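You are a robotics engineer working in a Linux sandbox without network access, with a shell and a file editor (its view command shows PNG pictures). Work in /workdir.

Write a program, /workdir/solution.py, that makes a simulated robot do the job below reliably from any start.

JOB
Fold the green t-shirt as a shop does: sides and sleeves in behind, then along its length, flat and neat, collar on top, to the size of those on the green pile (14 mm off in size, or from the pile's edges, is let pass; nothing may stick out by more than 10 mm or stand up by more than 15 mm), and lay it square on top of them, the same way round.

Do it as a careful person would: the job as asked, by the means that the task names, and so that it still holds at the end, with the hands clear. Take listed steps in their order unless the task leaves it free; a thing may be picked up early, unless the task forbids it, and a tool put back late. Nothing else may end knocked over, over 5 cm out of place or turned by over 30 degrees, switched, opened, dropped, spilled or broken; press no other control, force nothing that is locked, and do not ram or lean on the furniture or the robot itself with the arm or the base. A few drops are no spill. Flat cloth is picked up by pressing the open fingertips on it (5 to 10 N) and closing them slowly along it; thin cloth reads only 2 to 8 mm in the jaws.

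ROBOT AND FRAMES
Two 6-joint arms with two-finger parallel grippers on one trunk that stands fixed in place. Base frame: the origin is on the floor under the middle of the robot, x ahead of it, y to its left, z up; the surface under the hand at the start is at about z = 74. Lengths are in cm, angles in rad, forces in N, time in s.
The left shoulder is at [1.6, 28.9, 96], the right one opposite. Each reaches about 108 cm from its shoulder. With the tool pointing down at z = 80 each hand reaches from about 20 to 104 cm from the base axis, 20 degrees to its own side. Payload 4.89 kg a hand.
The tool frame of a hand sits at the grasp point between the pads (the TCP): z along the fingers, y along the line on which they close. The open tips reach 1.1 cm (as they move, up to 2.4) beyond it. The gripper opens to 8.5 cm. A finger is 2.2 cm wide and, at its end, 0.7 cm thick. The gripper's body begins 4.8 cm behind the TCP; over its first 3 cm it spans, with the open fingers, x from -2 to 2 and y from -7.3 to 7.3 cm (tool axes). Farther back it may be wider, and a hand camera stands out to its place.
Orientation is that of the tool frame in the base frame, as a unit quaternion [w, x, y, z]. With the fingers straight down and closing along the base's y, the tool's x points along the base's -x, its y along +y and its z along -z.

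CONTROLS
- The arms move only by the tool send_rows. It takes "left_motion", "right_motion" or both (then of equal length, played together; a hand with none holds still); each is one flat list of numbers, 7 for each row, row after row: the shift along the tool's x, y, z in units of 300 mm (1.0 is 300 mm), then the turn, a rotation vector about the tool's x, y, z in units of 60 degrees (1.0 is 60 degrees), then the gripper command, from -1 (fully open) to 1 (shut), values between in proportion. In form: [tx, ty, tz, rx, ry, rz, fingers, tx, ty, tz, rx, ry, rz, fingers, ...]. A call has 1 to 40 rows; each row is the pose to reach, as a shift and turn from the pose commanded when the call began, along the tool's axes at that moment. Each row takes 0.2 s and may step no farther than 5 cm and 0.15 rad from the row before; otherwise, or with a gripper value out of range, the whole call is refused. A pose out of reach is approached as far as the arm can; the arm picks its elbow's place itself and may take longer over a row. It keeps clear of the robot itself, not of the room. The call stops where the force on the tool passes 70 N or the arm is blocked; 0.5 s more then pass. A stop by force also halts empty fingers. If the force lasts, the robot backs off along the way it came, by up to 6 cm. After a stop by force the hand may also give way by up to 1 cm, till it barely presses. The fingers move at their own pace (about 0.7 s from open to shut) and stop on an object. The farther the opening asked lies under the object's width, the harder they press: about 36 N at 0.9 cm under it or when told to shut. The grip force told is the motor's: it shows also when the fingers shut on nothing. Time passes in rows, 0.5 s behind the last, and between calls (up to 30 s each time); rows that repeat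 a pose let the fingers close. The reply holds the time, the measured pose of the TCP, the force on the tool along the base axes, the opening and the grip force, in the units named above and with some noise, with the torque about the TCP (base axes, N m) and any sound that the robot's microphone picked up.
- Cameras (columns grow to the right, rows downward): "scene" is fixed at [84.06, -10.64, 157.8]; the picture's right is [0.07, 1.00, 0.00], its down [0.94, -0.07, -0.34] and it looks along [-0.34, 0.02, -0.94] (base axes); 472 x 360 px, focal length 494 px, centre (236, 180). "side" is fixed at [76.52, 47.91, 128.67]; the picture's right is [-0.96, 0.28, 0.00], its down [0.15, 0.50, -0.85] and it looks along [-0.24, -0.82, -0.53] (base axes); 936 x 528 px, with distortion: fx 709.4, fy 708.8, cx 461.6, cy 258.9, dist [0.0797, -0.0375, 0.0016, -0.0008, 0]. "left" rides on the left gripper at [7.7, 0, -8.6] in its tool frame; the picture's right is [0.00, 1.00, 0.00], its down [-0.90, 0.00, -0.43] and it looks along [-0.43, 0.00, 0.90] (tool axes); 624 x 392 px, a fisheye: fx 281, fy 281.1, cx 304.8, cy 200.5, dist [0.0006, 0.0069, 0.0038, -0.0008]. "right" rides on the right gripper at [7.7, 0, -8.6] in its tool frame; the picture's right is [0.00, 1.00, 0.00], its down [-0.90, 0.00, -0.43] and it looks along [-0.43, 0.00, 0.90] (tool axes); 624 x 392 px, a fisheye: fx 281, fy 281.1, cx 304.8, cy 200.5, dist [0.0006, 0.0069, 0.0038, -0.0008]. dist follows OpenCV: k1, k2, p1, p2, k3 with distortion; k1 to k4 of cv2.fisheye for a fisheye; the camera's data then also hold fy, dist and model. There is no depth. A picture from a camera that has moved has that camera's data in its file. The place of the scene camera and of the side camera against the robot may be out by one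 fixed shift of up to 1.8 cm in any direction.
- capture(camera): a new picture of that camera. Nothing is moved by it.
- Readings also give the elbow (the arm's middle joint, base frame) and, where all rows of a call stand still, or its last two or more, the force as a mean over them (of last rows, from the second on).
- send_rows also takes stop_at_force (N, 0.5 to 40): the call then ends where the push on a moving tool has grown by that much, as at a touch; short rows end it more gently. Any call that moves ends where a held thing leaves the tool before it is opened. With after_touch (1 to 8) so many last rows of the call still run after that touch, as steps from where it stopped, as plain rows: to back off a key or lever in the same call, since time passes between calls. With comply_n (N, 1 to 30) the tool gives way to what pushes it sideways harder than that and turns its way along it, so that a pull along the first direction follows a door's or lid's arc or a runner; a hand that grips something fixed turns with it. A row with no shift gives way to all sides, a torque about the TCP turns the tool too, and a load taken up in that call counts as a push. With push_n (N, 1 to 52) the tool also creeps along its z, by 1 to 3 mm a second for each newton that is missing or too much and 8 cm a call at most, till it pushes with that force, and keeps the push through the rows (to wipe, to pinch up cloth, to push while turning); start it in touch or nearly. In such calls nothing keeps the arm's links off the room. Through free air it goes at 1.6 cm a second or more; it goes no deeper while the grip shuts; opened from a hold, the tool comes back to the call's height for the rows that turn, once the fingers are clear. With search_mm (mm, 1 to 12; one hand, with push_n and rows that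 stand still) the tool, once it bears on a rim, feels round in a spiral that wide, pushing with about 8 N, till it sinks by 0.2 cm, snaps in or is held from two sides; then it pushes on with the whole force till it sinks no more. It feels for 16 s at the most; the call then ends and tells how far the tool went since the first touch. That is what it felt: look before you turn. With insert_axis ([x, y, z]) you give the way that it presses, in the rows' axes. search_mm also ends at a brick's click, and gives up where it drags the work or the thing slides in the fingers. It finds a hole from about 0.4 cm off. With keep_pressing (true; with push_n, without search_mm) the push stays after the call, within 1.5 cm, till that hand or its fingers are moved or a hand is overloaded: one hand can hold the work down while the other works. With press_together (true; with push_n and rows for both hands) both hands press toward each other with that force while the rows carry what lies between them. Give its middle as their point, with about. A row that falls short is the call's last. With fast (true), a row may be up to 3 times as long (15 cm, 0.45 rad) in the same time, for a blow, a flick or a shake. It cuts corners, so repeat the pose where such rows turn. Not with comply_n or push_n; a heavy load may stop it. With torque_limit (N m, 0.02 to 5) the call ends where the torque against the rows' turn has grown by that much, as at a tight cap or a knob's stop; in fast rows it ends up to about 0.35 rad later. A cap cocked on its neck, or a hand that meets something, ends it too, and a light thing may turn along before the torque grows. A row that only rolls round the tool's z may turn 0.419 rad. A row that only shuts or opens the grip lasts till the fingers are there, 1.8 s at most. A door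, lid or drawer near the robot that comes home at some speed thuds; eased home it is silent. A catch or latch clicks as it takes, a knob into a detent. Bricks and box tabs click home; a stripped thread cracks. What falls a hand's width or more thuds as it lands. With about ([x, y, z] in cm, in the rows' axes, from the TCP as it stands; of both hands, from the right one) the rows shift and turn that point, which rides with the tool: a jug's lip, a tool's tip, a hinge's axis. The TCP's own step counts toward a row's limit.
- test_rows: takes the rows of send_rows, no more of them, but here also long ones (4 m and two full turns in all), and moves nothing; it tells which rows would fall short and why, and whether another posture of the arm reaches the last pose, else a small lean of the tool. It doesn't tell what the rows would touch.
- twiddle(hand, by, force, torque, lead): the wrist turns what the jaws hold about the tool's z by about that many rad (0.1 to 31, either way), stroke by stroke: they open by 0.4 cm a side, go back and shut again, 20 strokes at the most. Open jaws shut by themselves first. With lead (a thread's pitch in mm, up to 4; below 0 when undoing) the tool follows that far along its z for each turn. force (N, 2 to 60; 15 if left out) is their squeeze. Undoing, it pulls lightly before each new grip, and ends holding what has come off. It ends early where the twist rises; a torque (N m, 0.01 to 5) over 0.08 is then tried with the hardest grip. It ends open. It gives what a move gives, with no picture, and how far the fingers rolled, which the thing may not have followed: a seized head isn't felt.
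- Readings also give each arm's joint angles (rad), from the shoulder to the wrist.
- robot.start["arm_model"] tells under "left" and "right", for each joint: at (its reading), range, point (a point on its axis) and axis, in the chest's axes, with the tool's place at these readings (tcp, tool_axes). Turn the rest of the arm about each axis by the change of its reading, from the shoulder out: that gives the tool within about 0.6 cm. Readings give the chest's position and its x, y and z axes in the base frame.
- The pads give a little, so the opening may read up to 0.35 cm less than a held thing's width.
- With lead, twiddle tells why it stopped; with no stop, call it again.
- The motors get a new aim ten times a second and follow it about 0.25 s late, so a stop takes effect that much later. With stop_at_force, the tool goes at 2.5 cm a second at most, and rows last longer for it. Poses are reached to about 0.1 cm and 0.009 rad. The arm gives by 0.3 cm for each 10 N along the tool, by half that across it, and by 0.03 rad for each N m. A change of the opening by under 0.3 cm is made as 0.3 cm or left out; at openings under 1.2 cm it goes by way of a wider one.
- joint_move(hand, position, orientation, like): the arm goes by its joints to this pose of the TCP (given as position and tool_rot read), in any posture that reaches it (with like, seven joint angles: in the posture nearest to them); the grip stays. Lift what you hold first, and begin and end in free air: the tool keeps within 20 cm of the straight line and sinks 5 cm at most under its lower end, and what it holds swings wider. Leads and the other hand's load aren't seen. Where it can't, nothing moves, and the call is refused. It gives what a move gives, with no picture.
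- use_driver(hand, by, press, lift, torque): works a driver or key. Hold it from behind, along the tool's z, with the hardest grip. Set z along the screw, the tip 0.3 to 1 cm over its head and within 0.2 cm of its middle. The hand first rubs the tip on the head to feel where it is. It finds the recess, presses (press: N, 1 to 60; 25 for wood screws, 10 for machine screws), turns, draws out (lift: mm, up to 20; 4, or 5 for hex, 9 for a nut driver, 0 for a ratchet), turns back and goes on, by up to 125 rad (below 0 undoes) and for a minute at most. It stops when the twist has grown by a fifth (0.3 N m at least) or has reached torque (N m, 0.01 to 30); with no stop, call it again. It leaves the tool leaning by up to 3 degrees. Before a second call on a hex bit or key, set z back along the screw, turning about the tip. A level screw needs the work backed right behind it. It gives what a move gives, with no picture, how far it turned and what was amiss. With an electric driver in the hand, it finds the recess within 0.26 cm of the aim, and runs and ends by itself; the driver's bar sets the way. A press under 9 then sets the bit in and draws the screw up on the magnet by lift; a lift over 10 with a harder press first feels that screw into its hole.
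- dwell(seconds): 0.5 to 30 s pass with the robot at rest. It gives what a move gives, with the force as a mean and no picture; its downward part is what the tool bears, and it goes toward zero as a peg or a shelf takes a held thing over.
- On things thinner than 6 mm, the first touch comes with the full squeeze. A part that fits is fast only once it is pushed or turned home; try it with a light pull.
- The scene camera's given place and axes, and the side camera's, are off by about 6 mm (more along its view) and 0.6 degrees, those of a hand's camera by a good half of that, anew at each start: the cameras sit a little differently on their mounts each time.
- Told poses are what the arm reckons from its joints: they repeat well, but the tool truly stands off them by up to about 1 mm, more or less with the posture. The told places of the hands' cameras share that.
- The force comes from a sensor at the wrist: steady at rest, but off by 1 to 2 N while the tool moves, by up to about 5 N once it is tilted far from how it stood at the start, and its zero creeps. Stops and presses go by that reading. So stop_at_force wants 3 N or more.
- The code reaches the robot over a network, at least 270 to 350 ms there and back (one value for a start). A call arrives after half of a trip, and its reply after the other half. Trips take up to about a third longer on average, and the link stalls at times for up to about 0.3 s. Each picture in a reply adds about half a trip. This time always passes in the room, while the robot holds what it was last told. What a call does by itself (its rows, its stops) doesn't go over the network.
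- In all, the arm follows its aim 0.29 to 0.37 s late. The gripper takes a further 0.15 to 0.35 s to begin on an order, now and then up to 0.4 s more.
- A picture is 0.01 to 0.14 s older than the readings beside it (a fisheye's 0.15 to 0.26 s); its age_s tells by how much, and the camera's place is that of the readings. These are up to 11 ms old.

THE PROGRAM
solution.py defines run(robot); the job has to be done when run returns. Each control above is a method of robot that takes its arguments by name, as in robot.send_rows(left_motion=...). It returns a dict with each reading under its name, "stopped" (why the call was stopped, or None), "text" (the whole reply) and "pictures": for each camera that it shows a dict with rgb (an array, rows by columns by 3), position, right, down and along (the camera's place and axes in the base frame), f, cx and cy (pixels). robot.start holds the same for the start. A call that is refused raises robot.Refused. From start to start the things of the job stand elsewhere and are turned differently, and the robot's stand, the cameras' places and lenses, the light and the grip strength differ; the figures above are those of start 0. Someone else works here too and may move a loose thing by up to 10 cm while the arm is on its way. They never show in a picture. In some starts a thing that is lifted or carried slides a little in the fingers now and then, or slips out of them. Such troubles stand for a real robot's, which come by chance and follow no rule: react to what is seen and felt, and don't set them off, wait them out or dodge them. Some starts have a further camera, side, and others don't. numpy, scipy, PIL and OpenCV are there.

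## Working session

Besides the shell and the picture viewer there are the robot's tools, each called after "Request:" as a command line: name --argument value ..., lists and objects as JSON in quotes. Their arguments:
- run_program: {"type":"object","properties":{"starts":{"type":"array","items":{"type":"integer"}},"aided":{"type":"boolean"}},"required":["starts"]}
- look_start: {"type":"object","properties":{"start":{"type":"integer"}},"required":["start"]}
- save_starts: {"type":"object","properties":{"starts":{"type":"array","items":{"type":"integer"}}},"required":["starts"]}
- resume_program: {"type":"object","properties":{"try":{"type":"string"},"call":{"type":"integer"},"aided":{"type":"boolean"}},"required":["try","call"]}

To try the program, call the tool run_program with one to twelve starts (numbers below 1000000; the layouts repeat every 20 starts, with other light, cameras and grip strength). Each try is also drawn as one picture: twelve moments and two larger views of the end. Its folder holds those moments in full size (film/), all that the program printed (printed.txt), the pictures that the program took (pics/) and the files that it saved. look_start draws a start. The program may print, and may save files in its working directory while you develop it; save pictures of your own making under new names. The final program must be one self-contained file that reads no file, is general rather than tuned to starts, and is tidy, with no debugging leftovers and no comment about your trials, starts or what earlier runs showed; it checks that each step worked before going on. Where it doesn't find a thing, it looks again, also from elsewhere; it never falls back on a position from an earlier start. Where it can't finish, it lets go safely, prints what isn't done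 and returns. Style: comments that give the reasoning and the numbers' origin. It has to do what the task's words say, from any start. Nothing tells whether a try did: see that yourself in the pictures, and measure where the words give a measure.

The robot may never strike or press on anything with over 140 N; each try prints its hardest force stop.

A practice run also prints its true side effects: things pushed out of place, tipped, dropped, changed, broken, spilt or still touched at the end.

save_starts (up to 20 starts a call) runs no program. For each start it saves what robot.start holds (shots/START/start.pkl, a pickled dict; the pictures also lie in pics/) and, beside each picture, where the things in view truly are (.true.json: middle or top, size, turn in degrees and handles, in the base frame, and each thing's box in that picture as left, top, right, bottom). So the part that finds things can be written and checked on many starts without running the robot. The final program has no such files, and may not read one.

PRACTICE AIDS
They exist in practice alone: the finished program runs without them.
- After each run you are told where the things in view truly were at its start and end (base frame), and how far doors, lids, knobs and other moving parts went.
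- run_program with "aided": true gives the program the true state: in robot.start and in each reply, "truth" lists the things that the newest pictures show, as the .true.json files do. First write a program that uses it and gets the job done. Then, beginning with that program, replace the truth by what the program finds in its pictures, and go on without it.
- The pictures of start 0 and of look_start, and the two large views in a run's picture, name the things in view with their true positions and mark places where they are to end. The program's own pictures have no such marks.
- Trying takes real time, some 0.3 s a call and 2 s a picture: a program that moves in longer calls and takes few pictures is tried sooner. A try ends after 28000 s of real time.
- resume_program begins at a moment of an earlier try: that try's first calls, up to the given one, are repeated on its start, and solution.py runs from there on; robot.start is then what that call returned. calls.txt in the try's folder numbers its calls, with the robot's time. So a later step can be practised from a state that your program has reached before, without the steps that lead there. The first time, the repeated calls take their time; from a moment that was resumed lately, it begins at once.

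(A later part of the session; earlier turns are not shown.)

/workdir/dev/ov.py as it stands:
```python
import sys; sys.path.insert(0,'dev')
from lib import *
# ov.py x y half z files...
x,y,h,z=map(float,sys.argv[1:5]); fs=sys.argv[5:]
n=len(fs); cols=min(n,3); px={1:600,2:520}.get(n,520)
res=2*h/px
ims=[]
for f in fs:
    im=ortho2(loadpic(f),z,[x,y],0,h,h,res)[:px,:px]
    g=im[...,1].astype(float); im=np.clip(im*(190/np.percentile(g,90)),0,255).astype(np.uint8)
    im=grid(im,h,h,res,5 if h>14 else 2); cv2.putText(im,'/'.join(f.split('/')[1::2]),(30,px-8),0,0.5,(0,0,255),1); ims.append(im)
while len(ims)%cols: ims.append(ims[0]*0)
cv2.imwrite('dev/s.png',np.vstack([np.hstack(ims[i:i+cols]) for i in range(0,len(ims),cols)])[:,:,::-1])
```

```bash
cd /workdir; ls; ls dev; wc -l main.py
```

```text
__pycache__
core.py
dev
main.py
pics
runs
shots
solution.py
start0
__pycache__
both.sh
crop.py
dry.py
end.sh
fake.py
g.py
kin.py
last.sh
lib.py
m_right.png
m_scene.png
m_side.png
mk.sh
mont.py
o1.py
obs.py
ov.py
prof.py
s.png
s1.png
sheet.py
t1.py
t2.py
t3.py
tail_truth.py
tv.sh
x.py
zs.py
673 main.py
```

```bash
cd /workdir; sed -n 1,420p main.py
```

```text
"""Fold the green t-shirt as a shop does and lay it square on the pile.

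The shirt lies face up, and the sides have to go behind. So the steps are:
  1. turn the shirt over by its shoulders,
  2. fold in each side with its sleeve,
  3. fold the collar end over the hem, which brings the front up again,
  4. slide the packet to the pile's left, in line with it, and draw it up onto the pile,
  5. measure the result and square it up.
All places come from the hands' cameras. Lengths are in cm; angles are in rad unless named otherwise.
"""
import cv2
import numpy as np
from scipy import ndimage
from scipy.optimize import least_squares
from scipy.spatial import cKDTree
from scipy.spatial.distance import cdist
from scipy.spatial.transform import Rotation

HANDS = ("left", "right")
SIDE = {"left": 1, "right": -1}
UP = np.array([0.0, 0.0, 1.0])
DOWN = np.diag([-1.0, 1.0, -1.0])      # the tool's axes with the fingers down, closing along y
CAMERA = np.array([7.7, 0.0, -8.6])    # the hand camera's place in the tool frame
TABLE = 74.05                          # height of the table top
TIP = 2.38                             # the shut fingertips lie this far beyond the TCP
OPEN = 8.5
HELD = 0.12                            # cloth reads 0.2 or more in the shut jaws, nothing reads 0


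def mirrored(half):
    return np.array(half + [(s, -t) for s, t in half[::-1]], float)


# Outlines as (s, t): s runs toward the collar, t across to the left.
# The open shirt, from the hem: hem corner, armpit, the cuff's two ends, shoulder seam, collar, back of the neck.
SHIRT = mirrored([(0, 13.5), (20.6, 13.5), (19.2, 17.3), (26.3, 21.6), (31.9, 11.7), (34.4, 5.9), (35.7, 4.65),
                  (34.7, 2.6), (34.35, 0.5)])
# A folded shirt of the pile, from its middle.
FOLDED = mirrored([(-9.1, 3), (-8.8, 6.8), (-7.6, 7.9), (0, 8.2), (5.6, 7.7), (7.2, 6.0), (8.6, 4.5), (7.7, 2.3), (7.5, 0.5)])
WIDTH, LENGTH, PILE_TOP = 16.3, 17.8, 4.0


class Trouble(Exception):
    """A move went wrong; the step may look again and have another go."""


class GiveUp(Exception):
    """The job cannot be finished."""


def log(*words):
    print(*[np.round(w, 2).tolist() if isinstance(w, (float, np.ndarray)) else w for w in words], flush=True)


# ---------------------------------------------------------------- geometry

def unit(angle):
    return np.array([np.cos(angle), np.sin(angle), 0.0])


def wrap(angle):
    return (angle + np.pi) % (2 * np.pi) - np.pi


def tip_over(toward, degrees):
    """The turn that leans an upright thing toward a level direction."""
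    return Rotation.from_rotvec(np.cross(UP, toward) * np.radians(degrees)).as_matrix()


def tool(yaw, toward=UP, degrees=0.0):
    """Fingers down and closing square to the direction yaw, then the wrist leaned toward a level direction."""
    return tip_over(toward, degrees) @ Rotation.from_rotvec(yaw * UP).as_matrix() @ DOWN


class Frame:
    """Axes on the table: s along the direction yaw, t to its left, z up from the table top."""

    def __init__(self, x, y, yaw):
        self.origin, self.yaw = np.array([x, y, TABLE]), wrap(yaw)
        self.along, self.across = unit(yaw), unit(yaw + np.pi / 2)
        self.axes = np.array([self.along[:2], self.across[:2]])

    def __call__(self, s, t, z=0.0):
        return self.origin + s * self.along + t * self.across + z * UP

    def local(self, points):
        return (np.asarray(points)[..., :2] - self.origin[:2]) @ self.axes.T

    def world(self, st):
        return self.origin[:2] + np.asarray(st) @ self.axes

    def moved(self, s, t, turn=0.0):
        return Frame(*self.world([s, t]), self.yaw + turn)

    def __repr__(self):
        return f"({self.origin[0]:.2f}, {self.origin[1]:.2f}, {np.degrees(self.yaw):.1f} deg)"


def dense(polygon, gap=0.1):
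    sides = zip(polygon, np.roll(polygon, -1, 0))
    return np.vstack([np.linspace(p, q, int(np.linalg.norm(q - p) / gap) + 1, endpoint=False) for p, q in sides])


# ---------------------------------------------------------------- the arms

class ArmModel:
    """One arm's joints, and its links as chains of balls: the robot itself doesn't keep the two hands apart."""

    def __init__(self, model, chest):
        self.moving = [i for i, (low, high) in enumerate(model["range"]) if high > low]
        self.home, self.range, points, axes = (np.array(model[key], float)[self.moving] for key in ("at", "range", "point", "axis"))
        self.points, self.axes = points + chest, axes / np.linalg.norm(axes, axis=1)[:, None]
        self.rot = Rotation.from_matrix(np.array(model["tool_axes"]).T).as_matrix()
        self.tip = np.array(model["tcp"]) + chest + TIP * self.rot[:, 2]

    def forward(self, angles):
        """The fingertips' place, the tool's axes, and each joint's point and axis."""
        rot, shift, points, axes = np.eye(3), np.zeros(3), [], []
        turns = Rotation.from_rotvec(self.axes * (angles - self.home)[:, None]).as_matrix()
        for point, axis, turn in zip(self.points, self.axes, turns):
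            points.append(rot @ point + shift)
            axes.append(rot @ axis)
            shift, rot = rot @ (point - turn @ point) + shift, rot @ turn
        return rot @ self.tip + shift, rot @ self.rot, np.array(points), np.array(axes)

    def solve(self, tip, rot, angles):
        """The joint angles for a pose, by damped least squares, and the error left (a rad counts as 20 cm)."""
        for _ in range(40):
            now, now_rot, points, axes = self.forward(angles)
            error = np.r_[tip - now, 20 * Rotation.from_matrix(rot @ now_rot.T).as_rotvec()]
            if np.linalg.norm(error) < 0.05:
                break
            jacobian = np.vstack([np.cross(axes, now - points).T, 20 * axes.T])
            step = jacobian.T @ np.linalg.solve(jacobian @ jacobian.T + 0.5 * np.eye(6), error)
            angles = np.clip(angles + step * min(1, 0.25 / np.abs(step).max()), *self.range.T)
        return angles, np.linalg.norm(error)

    def balls(self, angles, jaw):
        """Rows of x, y, z and radius. The sizes are those of the links, housings, gripper and camera, rounded up."""
        tip, rot, (_, shoulder, elbow, wrist1, wrist2, _), _ = self.forward(angles)

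        def hand(x, y, back):
            return tip + rot @ [x, y, -back]

        def housing(p, q):
            return p + 1.8 * (p - q) / np.linalg.norm(p - q), q, 4.3

        links = [(shoulder, elbow + wrist2 - wrist1, 6.0), (elbow, wrist1, 4.3), housing(wrist1, wrist2),
                 housing(wrist2, hand(0, 0, 26.6)), (hand(0, 0, 28.4), hand(0, 0, 11), 4.3),
                 (hand(0, -4.8, 10), hand(0, 4.8, 10), 2.2), (hand(-3.5, 0, 15), hand(8, 0, 12.5), 2.2)]
        links += [(hand(0, side * (jaw / 2 + 0.4), 1.2), hand(0, side * (jaw / 2 + 2), 7), 1.2) for side in (-1, 1)]
        chains = [(np.linspace(p, q, int(np.linalg.norm(q - p) / (0.6 * r)) + 2), r) for p, q, r in links]
        return np.vstack([np.c_[chain, np.full(len(chain), r)] for chain, r in chains])


class Arms:
    """Moves given as poses (fingertips' place, tool axes, jaw opening) in the base frame.

    A way point is a dict of a pose for each hand that moves; under "rows" it may ask for a least number of rows.
    """

    def __init__(self, robot):
        self.robot, self.reply = robot, robot.start
        chest = np.array(robot.start["chest position"])
        self.models = {h: ArmModel(robot.start["arm_model"][h], chest) for h in HANDS}
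        self.pose = {h: (*self.measured(h), self.opening(h)) for h in HANDS}

    def measured(self, hand):
        w, x, y, z = self.reply[hand + "_tool_rot"]
        rot = Rotation.from_quat([x, y, z, w]).as_matrix()
        return np.array(self.reply[hand + "_position"]) + TIP * rot[:, 2], rot

    def opening(self, hand):
        return self.reply[hand + "_width"]

    def paths(self, ways, step):
        """Each hand's pose for every row: at most step cm and 0.14 rad apart, within the limits of send_rows."""
        now = {h: self.pose[h] for h in HANDS if h in ways[0]}
        paths = {h: [] for h in now}
        for way in ways:
            spin = {h: Rotation.from_matrix(now[h][1].T @ way[h][1]).as_rotvec() for h in now}
            rows = max(max(np.linalg.norm(way[h][0] - now[h][0]) / step, np.linalg.norm(spin[h]) / 0.14) for h in now)
            rows = max(int(np.ceil(rows - 1e-6)), way.get("rows", 1))
            for h, (tip, rot, jaw) in now.items():
                paths[h] += [(tip + f * (way[h][0] - tip), rot @ Rotation.from_rotvec(f * spin[h]).as_matrix(),
                              jaw + f * (way[h][2] - jaw)) for f in np.arange(1, rows + 1) / rows]
                now[h] = paths[h][-1]
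        return paths

    def rehearse(self, paths):
        """The least gap between the two arms along these paths, and the most by which a pose is out of reach."""
        angles = {h: np.array(self.reply[h + "_joint angles"])[self.models[h].moving] for h in HANDS}
        balls = {h: self.models[h].balls(angles[h], self.pose[h][2]) for h in HANDS}
        gap, miss = np.inf, 0.0
        for poses in zip(*paths.values()):
            for h, (tip, rot, jaw) in zip(paths, poses):
                angles[h], error = self.models[h].solve(tip, rot, angles[h])
                balls[h], miss = self.models[h].balls(angles[h], jaw), max(miss, error)
            a, b = balls.values()
            gap = min(gap, (cdist(a[:, :3], b[:, :3]) - a[:, 3:] - b[:, 3]).min())
        return gap, miss

    def rows(self, hand, path):
        tip0, rot0, _ = self.pose[hand]
        rows = [np.r_[rot0.T @ (tip - tip0 - TIP * (rot - rot0)[:, 2]) / 30,
                      Rotation.from_matrix(rot0.T @ rot).as_rotvec() / (np.pi / 3),
                      np.clip(1 - 2 * jaw / OPEN, -1, 1)] for tip, rot, jaw in path]
        return np.ravel(rows).tolist()

    def move(self, *ways, step=4.5, **options):
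        paths = self.paths(ways, step)
        gap, miss = self.rehearse(paths)
        if gap < 0.3 or miss > 0.5:
            raise Trouble("the arms would meet" if gap < 0.3 else "a pose is out of reach")
        for first in range(0, len(next(iter(paths.values()))), 40):
            part = {h: path[first:first + 40] for h, path in paths.items()}
            self.reply = self.robot.send_rows(**{h + "_motion": self.rows(h, part[h]) for h in part}, **options)
            pushing = "push_n" in options
            short = not pushing and any(np.linalg.norm(self.measured(h)[0] - part[h][-1][0]) > 1.5 for h in part)
            failed = self.reply["stopped"] or (short and "an arm fell short of its pose")
            for h in part:
                self.pose[h] = part[h][-1]
                if failed or pushing:
                    # A pushing arm stands above the pose it is told, by 0.03 cm for each newton and a little more.
                    tip, rot = self.measured(h)
                    self.pose[h] = (tip - 0.05 * options.get("push_n", 0) * UP, rot, part[h][-1][2])
            if failed:
                raise Trouble(failed)

    def travel(self, goals):
        """Through free air to these poses: together, or one hand after the other where that leaves more room."""
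        now = {h: self.pose[h] for h in goals}
        plans = [[goals]] + [[{**now, h: goals[h]}, goals] for h in goals if len(goals) > 1]
        best, room = plans[0], -np.inf
        for plan in plans:
            gap = self.rehearse(self.paths(plan, 4.5))[0]
            if gap > room + 0.5:
                best, room = plan, gap
            if room > 4:
                break
        self.move(*best)

    def picture(self, hand):
        return {**self.robot.capture(camera=hand)["pictures"][hand], "jaw": self.opening(hand)}


def resting(hand):
    return np.array([48.0, 28.0 * SIDE[hand], TABLE + 28]), DOWN, OPEN


def look_from(arms, eye, rot):
    """A picture by the right hand's camera from this place, with the left arm out of the way."""
    arms.travel({"left": resting("left"), "right": (eye - rot @ CAMERA + TIP * rot[:, 2], rot, OPEN)})
    arms.move({"right": arms.pose["right"], "rows": 2})    # a picture is up to 0.26 s old
    return arms.picture("right")


def look_wide(arms, place, height=45):
    """With the tool upright the camera sees from 14 degrees behind it to the fingertips, 38 degrees ahead."""
    return look_from(arms, np.array([place[0] - 0.25 * height, place[1], TABLE + height]), DOWN)


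def look_down(arms, place, z):
    """Straight down on something z high. The wrist is to the camera's left, which keeps the arm off the wall."""
    return look_from(arms, np.array([place[0], place[1], TABLE + z + 33]), tool(np.pi / 2, unit(np.pi / 2), 25.5))


# ---------------------------------------------------------------- seeing

def project(pic, points):
    """Where points appear in a hand's fisheye picture, and whether they are in view and clear of the fingers."""
    x, y, z = ((points - np.asarray(pic["position"])) @ np.asarray(pic[key]) for key in ("right", "down", "along"))
    r = np.hypot(x, y) + 1e-9
    angle = np.arctan2(r, z)
    bent = angle * np.polyval(list(pic["dist"])[::-1] + [1], angle ** 2)
    u, v = pic["cx"] + pic["f"] * bent * x / r, pic["cy"] + pic["fy"] * bent * y / r
    rows, cols = pic["rgb"].shape[:2]
    seen = (angle < 1.02) & (u > 1) & (u < cols - 2) & (v > 1) & (v < rows - 2)    # the lens's circle ends at 1.05 rad
    # Follow each ray to the fingers' front, middle and back; they widen from the tips toward the palm.
    tool_x, tool_z = -0.90 * y - 0.43 * z, -0.43 * y + 0.90 * z
    for face in (1.6, 0.0, -1.6):
        k = (face - CAMERA[0]) / np.minimum(tool_x, -1e-6)
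        back = (1.1 if pic["jaw"] > 8 else TIP) + 0.5 - (CAMERA[2] + k * tool_z)
        out = np.abs(k * x) - pic["jaw"] / 2
        seen &= ~((back > 0) & ((out > -0.6) | (back > 4.5)) & (out < 1.8 + 0.7 * back))
    return u.astype(np.float32), v.astype(np.float32), seen


class TopView:
    """Pictures laid onto the level plane z above the table, each cell from the nearest camera, and sorted by colour."""

    def __init__(self, pics, middle, half, z, cell=0.1):
        self.middle, self.half, self.z, self.cell = middle, half, z, cell
        self.xy = np.stack(np.meshgrid(*(middle[i] + np.arange(-half[i], half[i], cell) for i in (0, 1)), indexing="ij"), -1)
        points = np.dstack([self.xy, np.full(self.xy.shape[:2], TABLE + z)])
        self.rgb, self.slant = np.zeros(points.shape, np.float32), np.full(points.shape[:2], np.inf)
        for pic in pics:
            u, v, seen = project(pic, points)
            slant = np.linalg.norm(self.xy - pic["position"][:2], axis=-1) / (pic["position"][2] - TABLE - z)
            use = seen & (slant < self.slant)
            smooth = cv2.GaussianBlur(pic["rgb"].astype(np.float32), (0, 0), 0.7)
            self.rgb[use], self.slant[use] = cv2.remap(smooth, u, v, cv2.INTER_LINEAR)[use], slant[use]
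        self.seen = np.isfinite(self.slant)
        # Colours are taken against the wood's, as the brightest part of the view, so light and colour cast drop out.
        # Then log(G/R) is 0.4 for the cloth; log(G/B) is about 0 for it, less for the robot and more for yellow things.
        logs = np.log(self.rgb + 4)
        wood = np.median(logs[self.seen & (logs[..., 0] >= np.percentile(logs[..., 0][self.seen], 65))], axis=0)
        red, green, blue = np.moveaxis(logs - wood, -1, 0)
        cloth = self.seen & (green - red > 0.18) & (green - blue > -0.25) & (green > -2.1)
        self.green = ndimage.binary_fill_holes(ndimage.binary_opening(cloth, iterations=self.cells(0.2)))
        self.print = self.green & ~cloth & (red > -0.4)
        self.table = self.seen & ~self.green & (np.abs(green - red) < 0.1) & (np.abs(red - blue) < 0.2) & (green > -1.0)

    def cells(self, length):
        return max(1, round(length / self.cell))

    def area(self, mask):
        return mask.sum() * self.cell ** 2

    def within(self, frame, polygon, margin=0.0):
        """The cells in a polygon or up to margin outside it."""
        mask = np.zeros(self.seen.shape, np.uint8)
        cv2.fillPoly(mask, [np.round((frame.world(polygon) - self.xy[0, 0]) / self.cell).astype(np.int32)[:, ::-1].copy()], 1)
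        return ndimage.distance_transform_edt(mask == 0) * self.cell <= margin

    def patch(self, place, barred=False):
        """The green patch that has most of itself within 10 cm of a place."""
        labels, _ = ndimage.label(self.green & ~np.asarray(barred))
        near = labels[(np.linalg.norm(self.xy - place[:2], axis=-1) < 10) & (labels > 0)]
        if len(near) * self.cell ** 2 < 20:
            raise Trouble("no cloth is seen where it was expected")
        return labels == np.bincount(near).argmax()

    def rim(self, mask):
        """Points along a patch's border where that is against the table, and not against the robot or the unseen."""
        border = (mask & ndimage.binary_dilation(~self.green)) | (~self.green & ndimage.binary_dilation(mask))
        return self.xy[border & ndimage.binary_dilation(self.table, iterations=self.cells(0.8))
                       & ndimage.binary_erosion(self.seen, iterations=self.cells(0.4))]

    def match(self, mask, polygon):
        """The frame in which a polygon covers most of a mask and has least of it in a band of 2 cm around it."""
        grid, reach = 0.5, int((np.linalg.norm(polygon - polygon.mean(0), axis=1).max() + 3) / 0.5)
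        small = cv2.resize(mask.astype(np.float32), None, fx=self.cell / grid, fy=self.cell / grid, interpolation=cv2.INTER_AREA)
        small, best = np.pad(small, reach), (-np.inf, None)
        for yaw in np.radians(np.arange(0, 360, 6)):
            corners = Frame(0, 0, yaw).world(polygon - polygon.mean(0)) / grid + reach
            shape = cv2.fillPoly(np.zeros((2 * reach + 1,) * 2, np.float32), [np.round(corners).astype(np.int32)[:, ::-1].copy()], 1)
            score = cv2.matchTemplate(small, 2 * shape - cv2.dilate(shape, np.ones((9, 9))), cv2.TM_CCORR)
            if score.max() > best[0]:
                place = self.xy[0, 0] + grid * np.array(np.unravel_index(score.argmax(), score.shape))
                best = score.max(), Frame(*place, yaw).moved(*-polygon.mean(0))
        return best[1]


def fit(rim, polygon, guess):
    """The frame that lays a polygon best on border points, and how far each point then lies from it."""
    tree, rim = cKDTree(dense(polygon)), rim[::max(1, len(rim) // 600)]
    if len(rim) < 50:
        raise Trouble("too little of the cloth's edge is in view")

    def gaps(p):
        return tree.query(Frame(*p).local(rim))[0]

    best = least_squares(gaps, [*guess.origin[:2], guess.yaw], loss="cauchy", f_scale=0.4, x_scale=[1, 1, 0.05], max_nfev=60)
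    return Frame(*best.x), gaps(best.x)


class Cloth:
    """A green patch of a top view, measured in a frame."""

    def __init__(self, view, mask, frame):
        self.view, self.mask, self.frame = view, mask, frame
        self.st = frame.local(view.xy[mask])

    def reaches(self, axis, sign, low, high):
        """How far it reaches along s (axis 0) or t (axis 1), for each half centimetre from low to high of the other."""
        stripe = np.floor((self.st[:, 1 - axis] - low) / 0.5)
        ends = [(sign * self.st[stripe == i, axis]).max() for i in range(round((high - low) / 0.5)) if (stripe == i).any()]
        if not ends:
            raise Trouble("part of the shirt is not where it should be")
        return np.array(ends) + self.view.cell / 2

    def edge(self, axis, sign, low, high):
        return sign * np.median(self.reaches(axis, sign, low, high))

    def has_moved(self, pics):
        """Whether new pictures show cloth for table, or table for cloth, in bands wider than its height explains."""
        old = self.view
        new = TopView(pics, old.middle, old.half, old.z, old.cell)
        changed = (self.mask & ~old.print & new.table) | (old.table & new.green)
        changed &= (new.slant < 1.1) & ndimage.binary_dilation(self.mask, iterations=old.cells(3))
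        wide = ndimage.binary_opening(changed, iterations=old.cells(0.8))
        log("  moved?", old.area(changed), old.area(wide), "of", old.area(self.mask & (new.slant < 1.1)))
        return old.area(wide) > 12


class Packet(Cloth):
    """A folded shirt: its frame stands in its middle, square to its two sides and its fold."""

    def __init__(self, view, mask, frame):
        for _ in range(3):
            Cloth.__init__(self, view, mask, frame)
            left, right, fold = self.reaches(1, 1, -6, 5), self.reaches(1, -1, -6, 5), self.reaches(0, -1, -6, 6)
            slopes = [np.polyfit(0.5 * np.arange(len(ends)), ends, 1)[0] for ends in (left, -right, fold)]
            collar = np.mean([self.reaches(0, 1, low, low + 5).max() for low in (-7.5, 2.5)])
            self.width, self.length = np.median(left) + np.median(right), collar + np.median(fold)
            frame = frame.moved((collar - np.median(fold)) / 2, (np.median(left) - np.median(right)) / 2, np.arctan(np.mean(slopes)))
        Cloth.__init__(self, view, mask, frame)


def see_packet(arms, guess, z):
    """Measures a folded shirt from straight above; z is the height at which it is widest."""
    for _ in range(3):
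        view = TopView([look_down(arms, guess.origin, z)], guess.origin, (24, 24), z)
        mask = view.patch(guess.origin)
        middle = view.xy[mask].mean(0)
        centred = np.linalg.norm(middle - guess.origin[:2]) < 2
        guess = fit(view.rim(mask), FOLDED, Frame(*middle, guess.yaw))[0]
        if centred:
            break
```

```bash
cd /workdir; sed -n 420,900p main.py; cat dev/tail_truth.py; cat dev/mk.sh; cat dev/end.sh
```

```text
            break
    packet = Packet(view, mask, guess)
    log("  packet", packet.frame, "template", guess, "size", packet.width, packet.length)
    return packet


def survey(arms):
    """Finds the open shirt and the pile. Gives their frames and the places of all else that isn't bare table."""
    pics = []
    for places in ([(45, -12), (75, -12)], [(45, 10), (75, 10), (60, -25)]):
        pics += [look_wide(arms, place) for place in places]
        view = TopView(pics, (60, -5), (42, 58), 0.3, 0.25)
        shirt, gaps = fit(view.rim(view.green), SHIRT, view.match(view.green, SHIRT))
        own = view.within(shirt, SHIRT, 1.5)
        raised = TopView(pics, (60, -5), (42, 58), PILE_TOP - 1, 0.25)
        rest = raised.green & ~raised.within(shirt, SHIRT, 3)
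        pile = raised.match(rest, FOLDED)
        covered = [v.green[inside & v.seen].sum() / inside.sum() for v, inside in
                   ((view, view.within(shirt, SHIRT)), (raised, raised.within(pile, FOLDED)))]
        log("  survey", shirt, pile, np.array(covered))
        if min(covered) > 0.85:
            # The print lies on the half toward the fold, which tells the pile's collar end from the others.
            marks = raised.xy[raised.print & raised.within(pile, FOLDED)]
            if len(marks):
                pile = min((pile.moved(0, 0, k * np.pi / 2) for k in range(4)), key=lambda f: f.local(marks)[:, 0].mean())
            others = ndimage.binary_opening(view.seen & ~view.table & ~own & ~view.green, iterations=view.cells(1))
            return shirt, pile, view.xy[others]
    raise GiveUp("the open shirt and the pile were not both found")


def see_shirt(arms, guess, outline, pile, z=0.3):
    """Measures the shirt where it has about this outline. Its frame stands at the middle of the hem."""
    for _ in range(3):
        middle = guess(18, 0)
        view = TopView([look_wide(arms, middle)], middle, (32, 34), z, 0.125)
        # The pile is green too. From over the shirt its top seems to lie farther off than its foot, never nearer.
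        mask = view.patch(middle, barred=view.within(pile, FOLDED, 1.0))
        rough = view.match(mask, outline)
        if abs(wrap(rough.yaw - guess.yaw)) > 0.8:
            rough = guess.moved(*(guess.local(view.xy[mask]).mean(0) - [18, 0]))
        guess, gaps = fit(view.rim(mask), outline, rough)
        if np.linalg.norm(guess(18, 0) - middle) < 3.5:
            break
    shirt = Cloth(view, mask, guess)
    shirt.misfit = np.percentile(gaps, 90)
    log("  shirt", guess, "gaps", np.percentile(gaps, [50, 90, 99]), "print", view.area(view.print & mask))
    return shirt


# ---------------------------------------------------------------- handling cloth

def pinch(arms, cloth, grips, width=3.8, force=7, top=0.5):
    """Takes the cloth's edge. grips gives for each hand the place to hold, the way out over the edge and the tool's axes.

    The inner finger stands still on the place. The outer one starts beyond the edge and slides in along the table,
    so every layer is pushed up between the pads. top is the height from which the hand feels its way down.
    """
    def above(z):
        return {h: (place + out * width / 2 + z * UP, rot, width) for h, (place, out, rot) in grips.items()}

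    arms.travel(above(top + 9))
    arms.move({**above(top + 9), "rows": 2})
    if cloth.has_moved([arms.picture(h) for h in grips]):
        raise Trouble("the shirt has been moved")
    arms.move(above(top + 0.2), step=3)
    arms.move({**above(top + 0.2), "rows": 7}, push_n=force)
    shut = {h: (arms.pose[h][0] - out * (width / 2 - 0.15), arms.pose[h][1], 0.0) for h, (_, out, _) in grips.items()}
    arms.move({**shut, "rows": 8}, {**shut, "rows": 2}, push_n=force)
    check_held(arms, grips)


def check_held(arms, hands):
    log("  held", *[arms.opening(h) for h in hands])
    if min(arms.opening(h) for h in hands) < HELD:
        raise Trouble("the cloth is not in the jaws")


def let_go(arms, ways_out):
    """Opens a little and draws each hand off its way, so that the pinched edge unrolls after it; then straightens up."""
    def off(out, up, keep_lean):
        poses = {}
        for h, way in ways_out.items():
            tip, rot, _ = held[h]
            lean = Rotation.align_vectors([-UP], [rot[:, 2]])[0].as_rotvec()
            poses[h] = (tip + out * way + up * UP, Rotation.from_rotvec((1 - keep_lean) * lean).as_matrix() @ rot, 2.2)
        return poses

    held = dict(arms.pose)
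    arms.move({**off(0, 0.4, 1), "rows": 2}, {**off(0, 0.4, 1), "rows": 2}, off(2.6, 3, 0.85), off(2.6, 10, 0.3), step=2.5)


def swing(arms, travels, inward, lean, end_height, fullness, tilts):
    """Carries held edges over a fold: each by its travel, along half an ellipse that is fullness as high as a circle.

    The wrists lean ahead toward the end, so the edge is laid down rather than curled back; tilts leans them aside too.
    """
    held, ways = dict(arms.pose), []
    for f in np.arange(1, 9) / 8:
        late, way = max(0.0, (f - 0.3) / 0.7), {}
        for h, travel in travels.items():
            tip, rot, _ = held[h]
            height = end_height * f + (fullness * travel / 2 + 0.5) * np.sin(f * np.pi)
            tip = np.r_[tip[:2], TABLE + height] + inward * travel * (1 - np.cos(f * np.pi)) / 2
            way[h] = (tip, tip_over(tilts.get(h, UP), 8 * late) @ tip_over(inward, lean * late) @ rot, 0.0)
        ways.append(way)
    arms.move(*ways, step=2)
    check_held(arms, travels)
    let_go(arms, {h: inward for h in travels})
    arms.travel({h: resting(h) for h in HANDS})


def slide(arms, route, z, force):
    """Presses the open fingertips on a packet that lies at the height z, and slides it through these frames."""
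    def pose(frame, height):
        # At this opening the tips stand 0.9 cm short of the shut ones.
        return {"right": (frame(0, 0, height - 0.9), tool(frame.yaw, frame.across, lean), 7.5)}

    lean = 0
    arms.travel(pose(route[0], z + 8))
    arms.move(pose(route[0], z + 1.3), step=2)
    arms.move({**pose(route[0], z + 1.3), "rows": 6}, push_n=force)
    height = arms.pose["right"][0][2] - TABLE + 0.9
    arms.move(*[pose(frame, height) for frame in route[1:]], {**pose(route[-1], height), "rows": 2}, step=1.2, push_n=force)
    arms.move(pose(route[-1], z + 10), step=2.5)


# ---------------------------------------------------------------- the steps

SLOPE = np.radians(29.5)        # of the shoulder line
HOLD_S, HOLD_T = 27.2, 14.7     # 2.6 cm in from the shoulder line, midway along the sleeve
HALF = 7.7                      # where the side folds lie
STAGE = 23.0                    # the packet waits this far to the left of the pile's middle


def choose_place(pile, others):
    """Where to lay the shirt face down: hem away from the robot, as near the middle as the other things allow."""
    things = cKDTree(np.vstack([others, pile.world(dense(FOLDED * 1.08, 0.5))]))
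    places = [Frame(x, y, np.pi) for x in (70, 71, 72) for y in np.arange(-6, 9.1, 0.5)]

    def worth(place):
        return min(things.query(place.world(dense(SHIRT, 0.5)))[0].min(), 5) - 0.15 * np.hypot(place.origin[0] - 71, place.origin[1])

    place = max(places, key=worth)
    log("  place", place, worth(place))
    return place


def turn_over(arms, shirt, place):
    """Lifts the shirt by its shoulders, lets the hem touch down and lays it toward the robot, face down."""
    def holding(frame, s, z, rolled, leaned, spread):
        """The tools turn with the cloth: leaned over the shoulder line, and rolled about the line between the hands."""
        poses = {}
        for h in HANDS:
            out = frame.yaw + SIDE[h] * SLOPE
            rot = tip_over(-frame.along, rolled) @ tool(out - SIDE[h] * np.pi / 2, unit(out), leaned)
            poses[h] = (frame(s, SIDE[h] * (HOLD_T + spread), z), rot, 0.0)
        return poses

    start, end = shirt.frame, place.moved(-1.2, 0, np.pi)
    pinch(arms, shirt, {h: (tip, unit(start.yaw + SIDE[h] * SLOPE), rot)
                        for h, (tip, rot, _) in holding(start, HOLD_S, 0, 0, 0, 0).items()})
    hang = holding(end, 4, HOLD_S + 2, 135, 95, 0.7)
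    arms.move(holding(start, HOLD_S - 1, 3, 30, 25, 0), holding(start, HOLD_S - 3, 9, 60, 50, 0.3),
              holding(start, HOLD_S - 6, 22, 95, 75, 0.5), holding(end, 0, HOLD_S + 2.5, 135, 95, 0.7), hang,
              {**hang, "rows": 3}, step=2.5)
    check_held(arms, HANDS)
    arms.move(holding(end, 0, HOLD_S - 1, 135, 95, 0.7), holding(end, -11, HOLD_S - 7.5, 135, 95, 0.7),
              holding(end, 4 - HOLD_S, 12, 145, 108, 0.7), holding(end, -0.7 - HOLD_S, 5, 165, 132, 0.5),
              holding(end, -1.7 - HOLD_S, 1.5, 172, 141, 0.4), step=2)
    check_held(arms, HANDS)
    let_go(arms, {h: unit(place.yaw - SIDE[h] * SLOPE) for h in HANDS})


def narrowed(left, right):
    """The shirt's outline with its sides folded in to these distances from the middle."""
    outline = dense(SHIRT, 0.5)
    return np.c_[outline[:, 0], np.clip(outline[:, 1], -right, left)]


def fold_side(arms, shirt, side):
    """Folds in one side of the face-down shirt: one hand takes the corner of the hem, the other the sleeve's tip."""
    frame, out = shirt.frame, side * shirt.frame.across
    near = "left" if out[1] > 0 else "right"    # the arms cross least where the side's own one takes the sleeve
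    far = HANDS[near == "left"]
    hem = shirt.edge(0, -1, *sorted((side * 8, side * 12)))
    hem_t = side * shirt.edge(1, side, hem + 1, hem + 4) - 2.7
    tip = shirt.st[np.argmax(shirt.st @ [0.25, side * 0.97])]
    sleeve_t = side * tip[1] - 3.3
    log("  side", hem, hem_t, tip)
    rot = tool(frame.yaw + np.pi)
    pinch(arms, shirt, {far: (frame(hem + 2, side * hem_t), out, rot), near: (frame(tip[0] - 0.6, side * sleeve_t), out, rot)})
    swing(arms, {far: 2 * (hem_t - HALF + 0.25), near: 2 * (sleeve_t - HALF + 0.1)}, -out, 42, 1.3, 0.8, {near: frame.along})


def fold_length(arms, strip):
    """Takes the shoulders, hands back to back, and carries them over to the hem."""
    frame = strip.frame
    hem, collar = strip.edge(0, -1, -6, 6), np.mean([strip.reaches(0, 1, low, low + 4).max() for low in (-6.5, 2.5)])
    middle = (strip.edge(1, 1, collar - 8, collar - 3) + strip.edge(1, -1, collar - 8, collar - 3)) / 2
    log("  strip", hem, collar, middle, strip.reaches(1, 1, 1, 33)[::6], strip.reaches(1, -1, 1, 33)[::6])
    pinch(arms, strip, {h: (frame(collar - 4.3, middle - SIDE[h] * 6.3), frame.along, tool(frame.yaw + SIDE[h] * np.pi / 2))
                        for h in HANDS}, width=4.4, force=8, top=1.0)
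    swing(arms, dict.fromkeys(HANDS, collar - 4.3 - hem - 2.1), -frame.along, 30, 2.2, 0.95, {})
    return frame.moved(hem + LENGTH / 2 - 2.4, middle, np.pi)


def line_up(arms, packet, pile):
    """Slides the packet over the table to the pile's left, never nearer to the pile than it ends."""
    s, t = pile.local(packet.frame.origin)
    route = [packet.frame, pile.moved(0, STAGE)]
    if t < STAGE - 2 and abs(s) > 5:
        route.insert(1, pile.moved(np.clip(s, -18, 18), STAGE))
    slide(arms, route, 0, 3)


def draw_onto_pile(arms, packet, pile):
    """Takes the middle of the packet's right edge and draws it up onto the pile. Hung free, it would spring open."""
    def at(t, z, lean, jaw=0.0):
        return {"right": (pile(along, t, z), tool(pile.yaw, pile.across, lean), jaw)}

    along, hold = -0.4, 2.9 - packet.width / 2
    pinch(arms, packet, {"right": (packet.frame(along, hold), -packet.frame.across, tool(packet.frame.yaw))}, 4.0, 6, 1.2)
    t = pile.local(arms.pose["right"][0])[1]
    arms.move(at(t - 1.5, 4, 0), at(t - 4.5, 8, 3), at(9, 10, 8), at(hold + 3, 10, 24), step=1.5)
    check_held(arms, ["right"])
    end = hold - 0.9
    arms.move(at(end + 0.4, PILE_TOP + 3, 28), at(end, PILE_TOP + 1.2, 28), step=1)
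    arms.move({**at(end - 1, PILE_TOP + 2, 28, 4), "rows": 4}, {**at(end - 1, PILE_TOP + 2, 28, 4), "rows": 2},
              at(end - 1.3, PILE_TOP + 6, 28, 4), at(end + 4, PILE_TOP + 14, 28, 4), step=2.5)


def run(robot):
    arms = Arms(robot)
    shirt, pile, others = survey(arms)
    place = choose_place(pile, others)
    turn_over(arms, see_shirt(arms, shirt, SHIRT, pile), place)
    shirt = see_shirt(arms, place, SHIRT, pile)
    fold_side(arms, shirt, 1)
    shirt = see_shirt(arms, shirt.frame, narrowed(HALF, 99), pile)
    fold_side(arms, shirt, -1)
    packet = fold_length(arms, see_shirt(arms, shirt.frame, narrowed(HALF, HALF), pile, 0.6))
    packet = see_packet(arms, packet, 2.0)
    pile = see_packet(arms, pile, PILE_TOP - 0.8).frame
    for _ in range(3):
        line_up(arms, packet, pile)
        packet = see_packet(arms, pile.moved(0, STAGE), 2.0)
        off, skew = pile.local(packet.frame.origin) - [0, STAGE], np.degrees(wrap(packet.frame.yaw - pile.yaw))
        log("  staged", off, skew)
        if abs(off[0]) < 0.5 and abs(off[1]) < 2 and abs(skew) < 1.5:
            break
    draw_onto_pile(arms, packet, pile)
    packet = see_packet(arms, pile, PILE_TOP + 2)
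    log("  laid", pile.local(packet.frame.origin), np.degrees(wrap(packet.frame.yaw - pile.yaw)))
    arms.travel({h: resting(h) for h in HANDS})


# ---- dev tail
_pic = Arms.picture
def _picture(self, hand):
    r = self.robot.capture(camera=hand)
    self.truth = r.get("truth", [])
    return {**r["pictures"][hand], "jaw": self.opening(hand)}
Arms.picture = _picture
def _wrap(f):
    def g(arms, *a, **k):
        out = f(arms, *a, **k)
        for t in arms.truth:
            if t["name"] == "green t-shirt": print("    T", t["centre"], "top", t["top_z"], "tips", t["own_corners"][2:], "neck", t["neck"])
        try: arms.robot.capture(camera="side")
        except Exception: pass
        return out
    return g
see_packet = _wrap(see_packet); see_shirt = _wrap(see_shirt)
#!/bin/bash
# mk.sh tail...: solution.py = main.py + dev tails
cd /workdir; cat main.py > solution.py; for t in "$@"; do cat dev/tail_$t.py >> solution.py; done
#!/bin/bash
# end.sh x y: top view + side view + profiles of the last run
cd /workdir; D=$(ls -d runs/${R}* | tail -1)
python3 - $D $1 $2 <<'P'
import sys,glob,subprocess,cv2,numpy as np
sys.path.insert(0,'dev')
from lib import *
D,x,y=sys.argv[1:4]
fs=sorted(glob.glob(D+'/pics/*.png')); hand=[f for f in fs if 'left' in f or 'right' in f]
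low=[f for f in hand if loadpic(f)['position'][2]<79][-2:]; top=[f for f in hand if loadpic(f)['along'][2]<-0.85][-1]
r=lambda c:(subprocess.run(c,shell=True),cv2.imread('dev/s.png'))[1]
a=[cv2.resize(r(f'python3 dev/ov.py {x} {y} 13 75.5 {top}'),(420,420))]
sd=[f for f in fs if 'side' in f]
if sd: a.append(r(f'python3 dev/zs.py 1 420 11 {sd[-1].split("/")[-1]} {x},{y},76'))
if low: p=r(f'python3 dev/prof.py {x} {y} 74.05 '+' '.join(low)); a.append(cv2.resize(p,(630,420)))
cv2.imwrite('dev/s.png',np.hstack(a))
P
```

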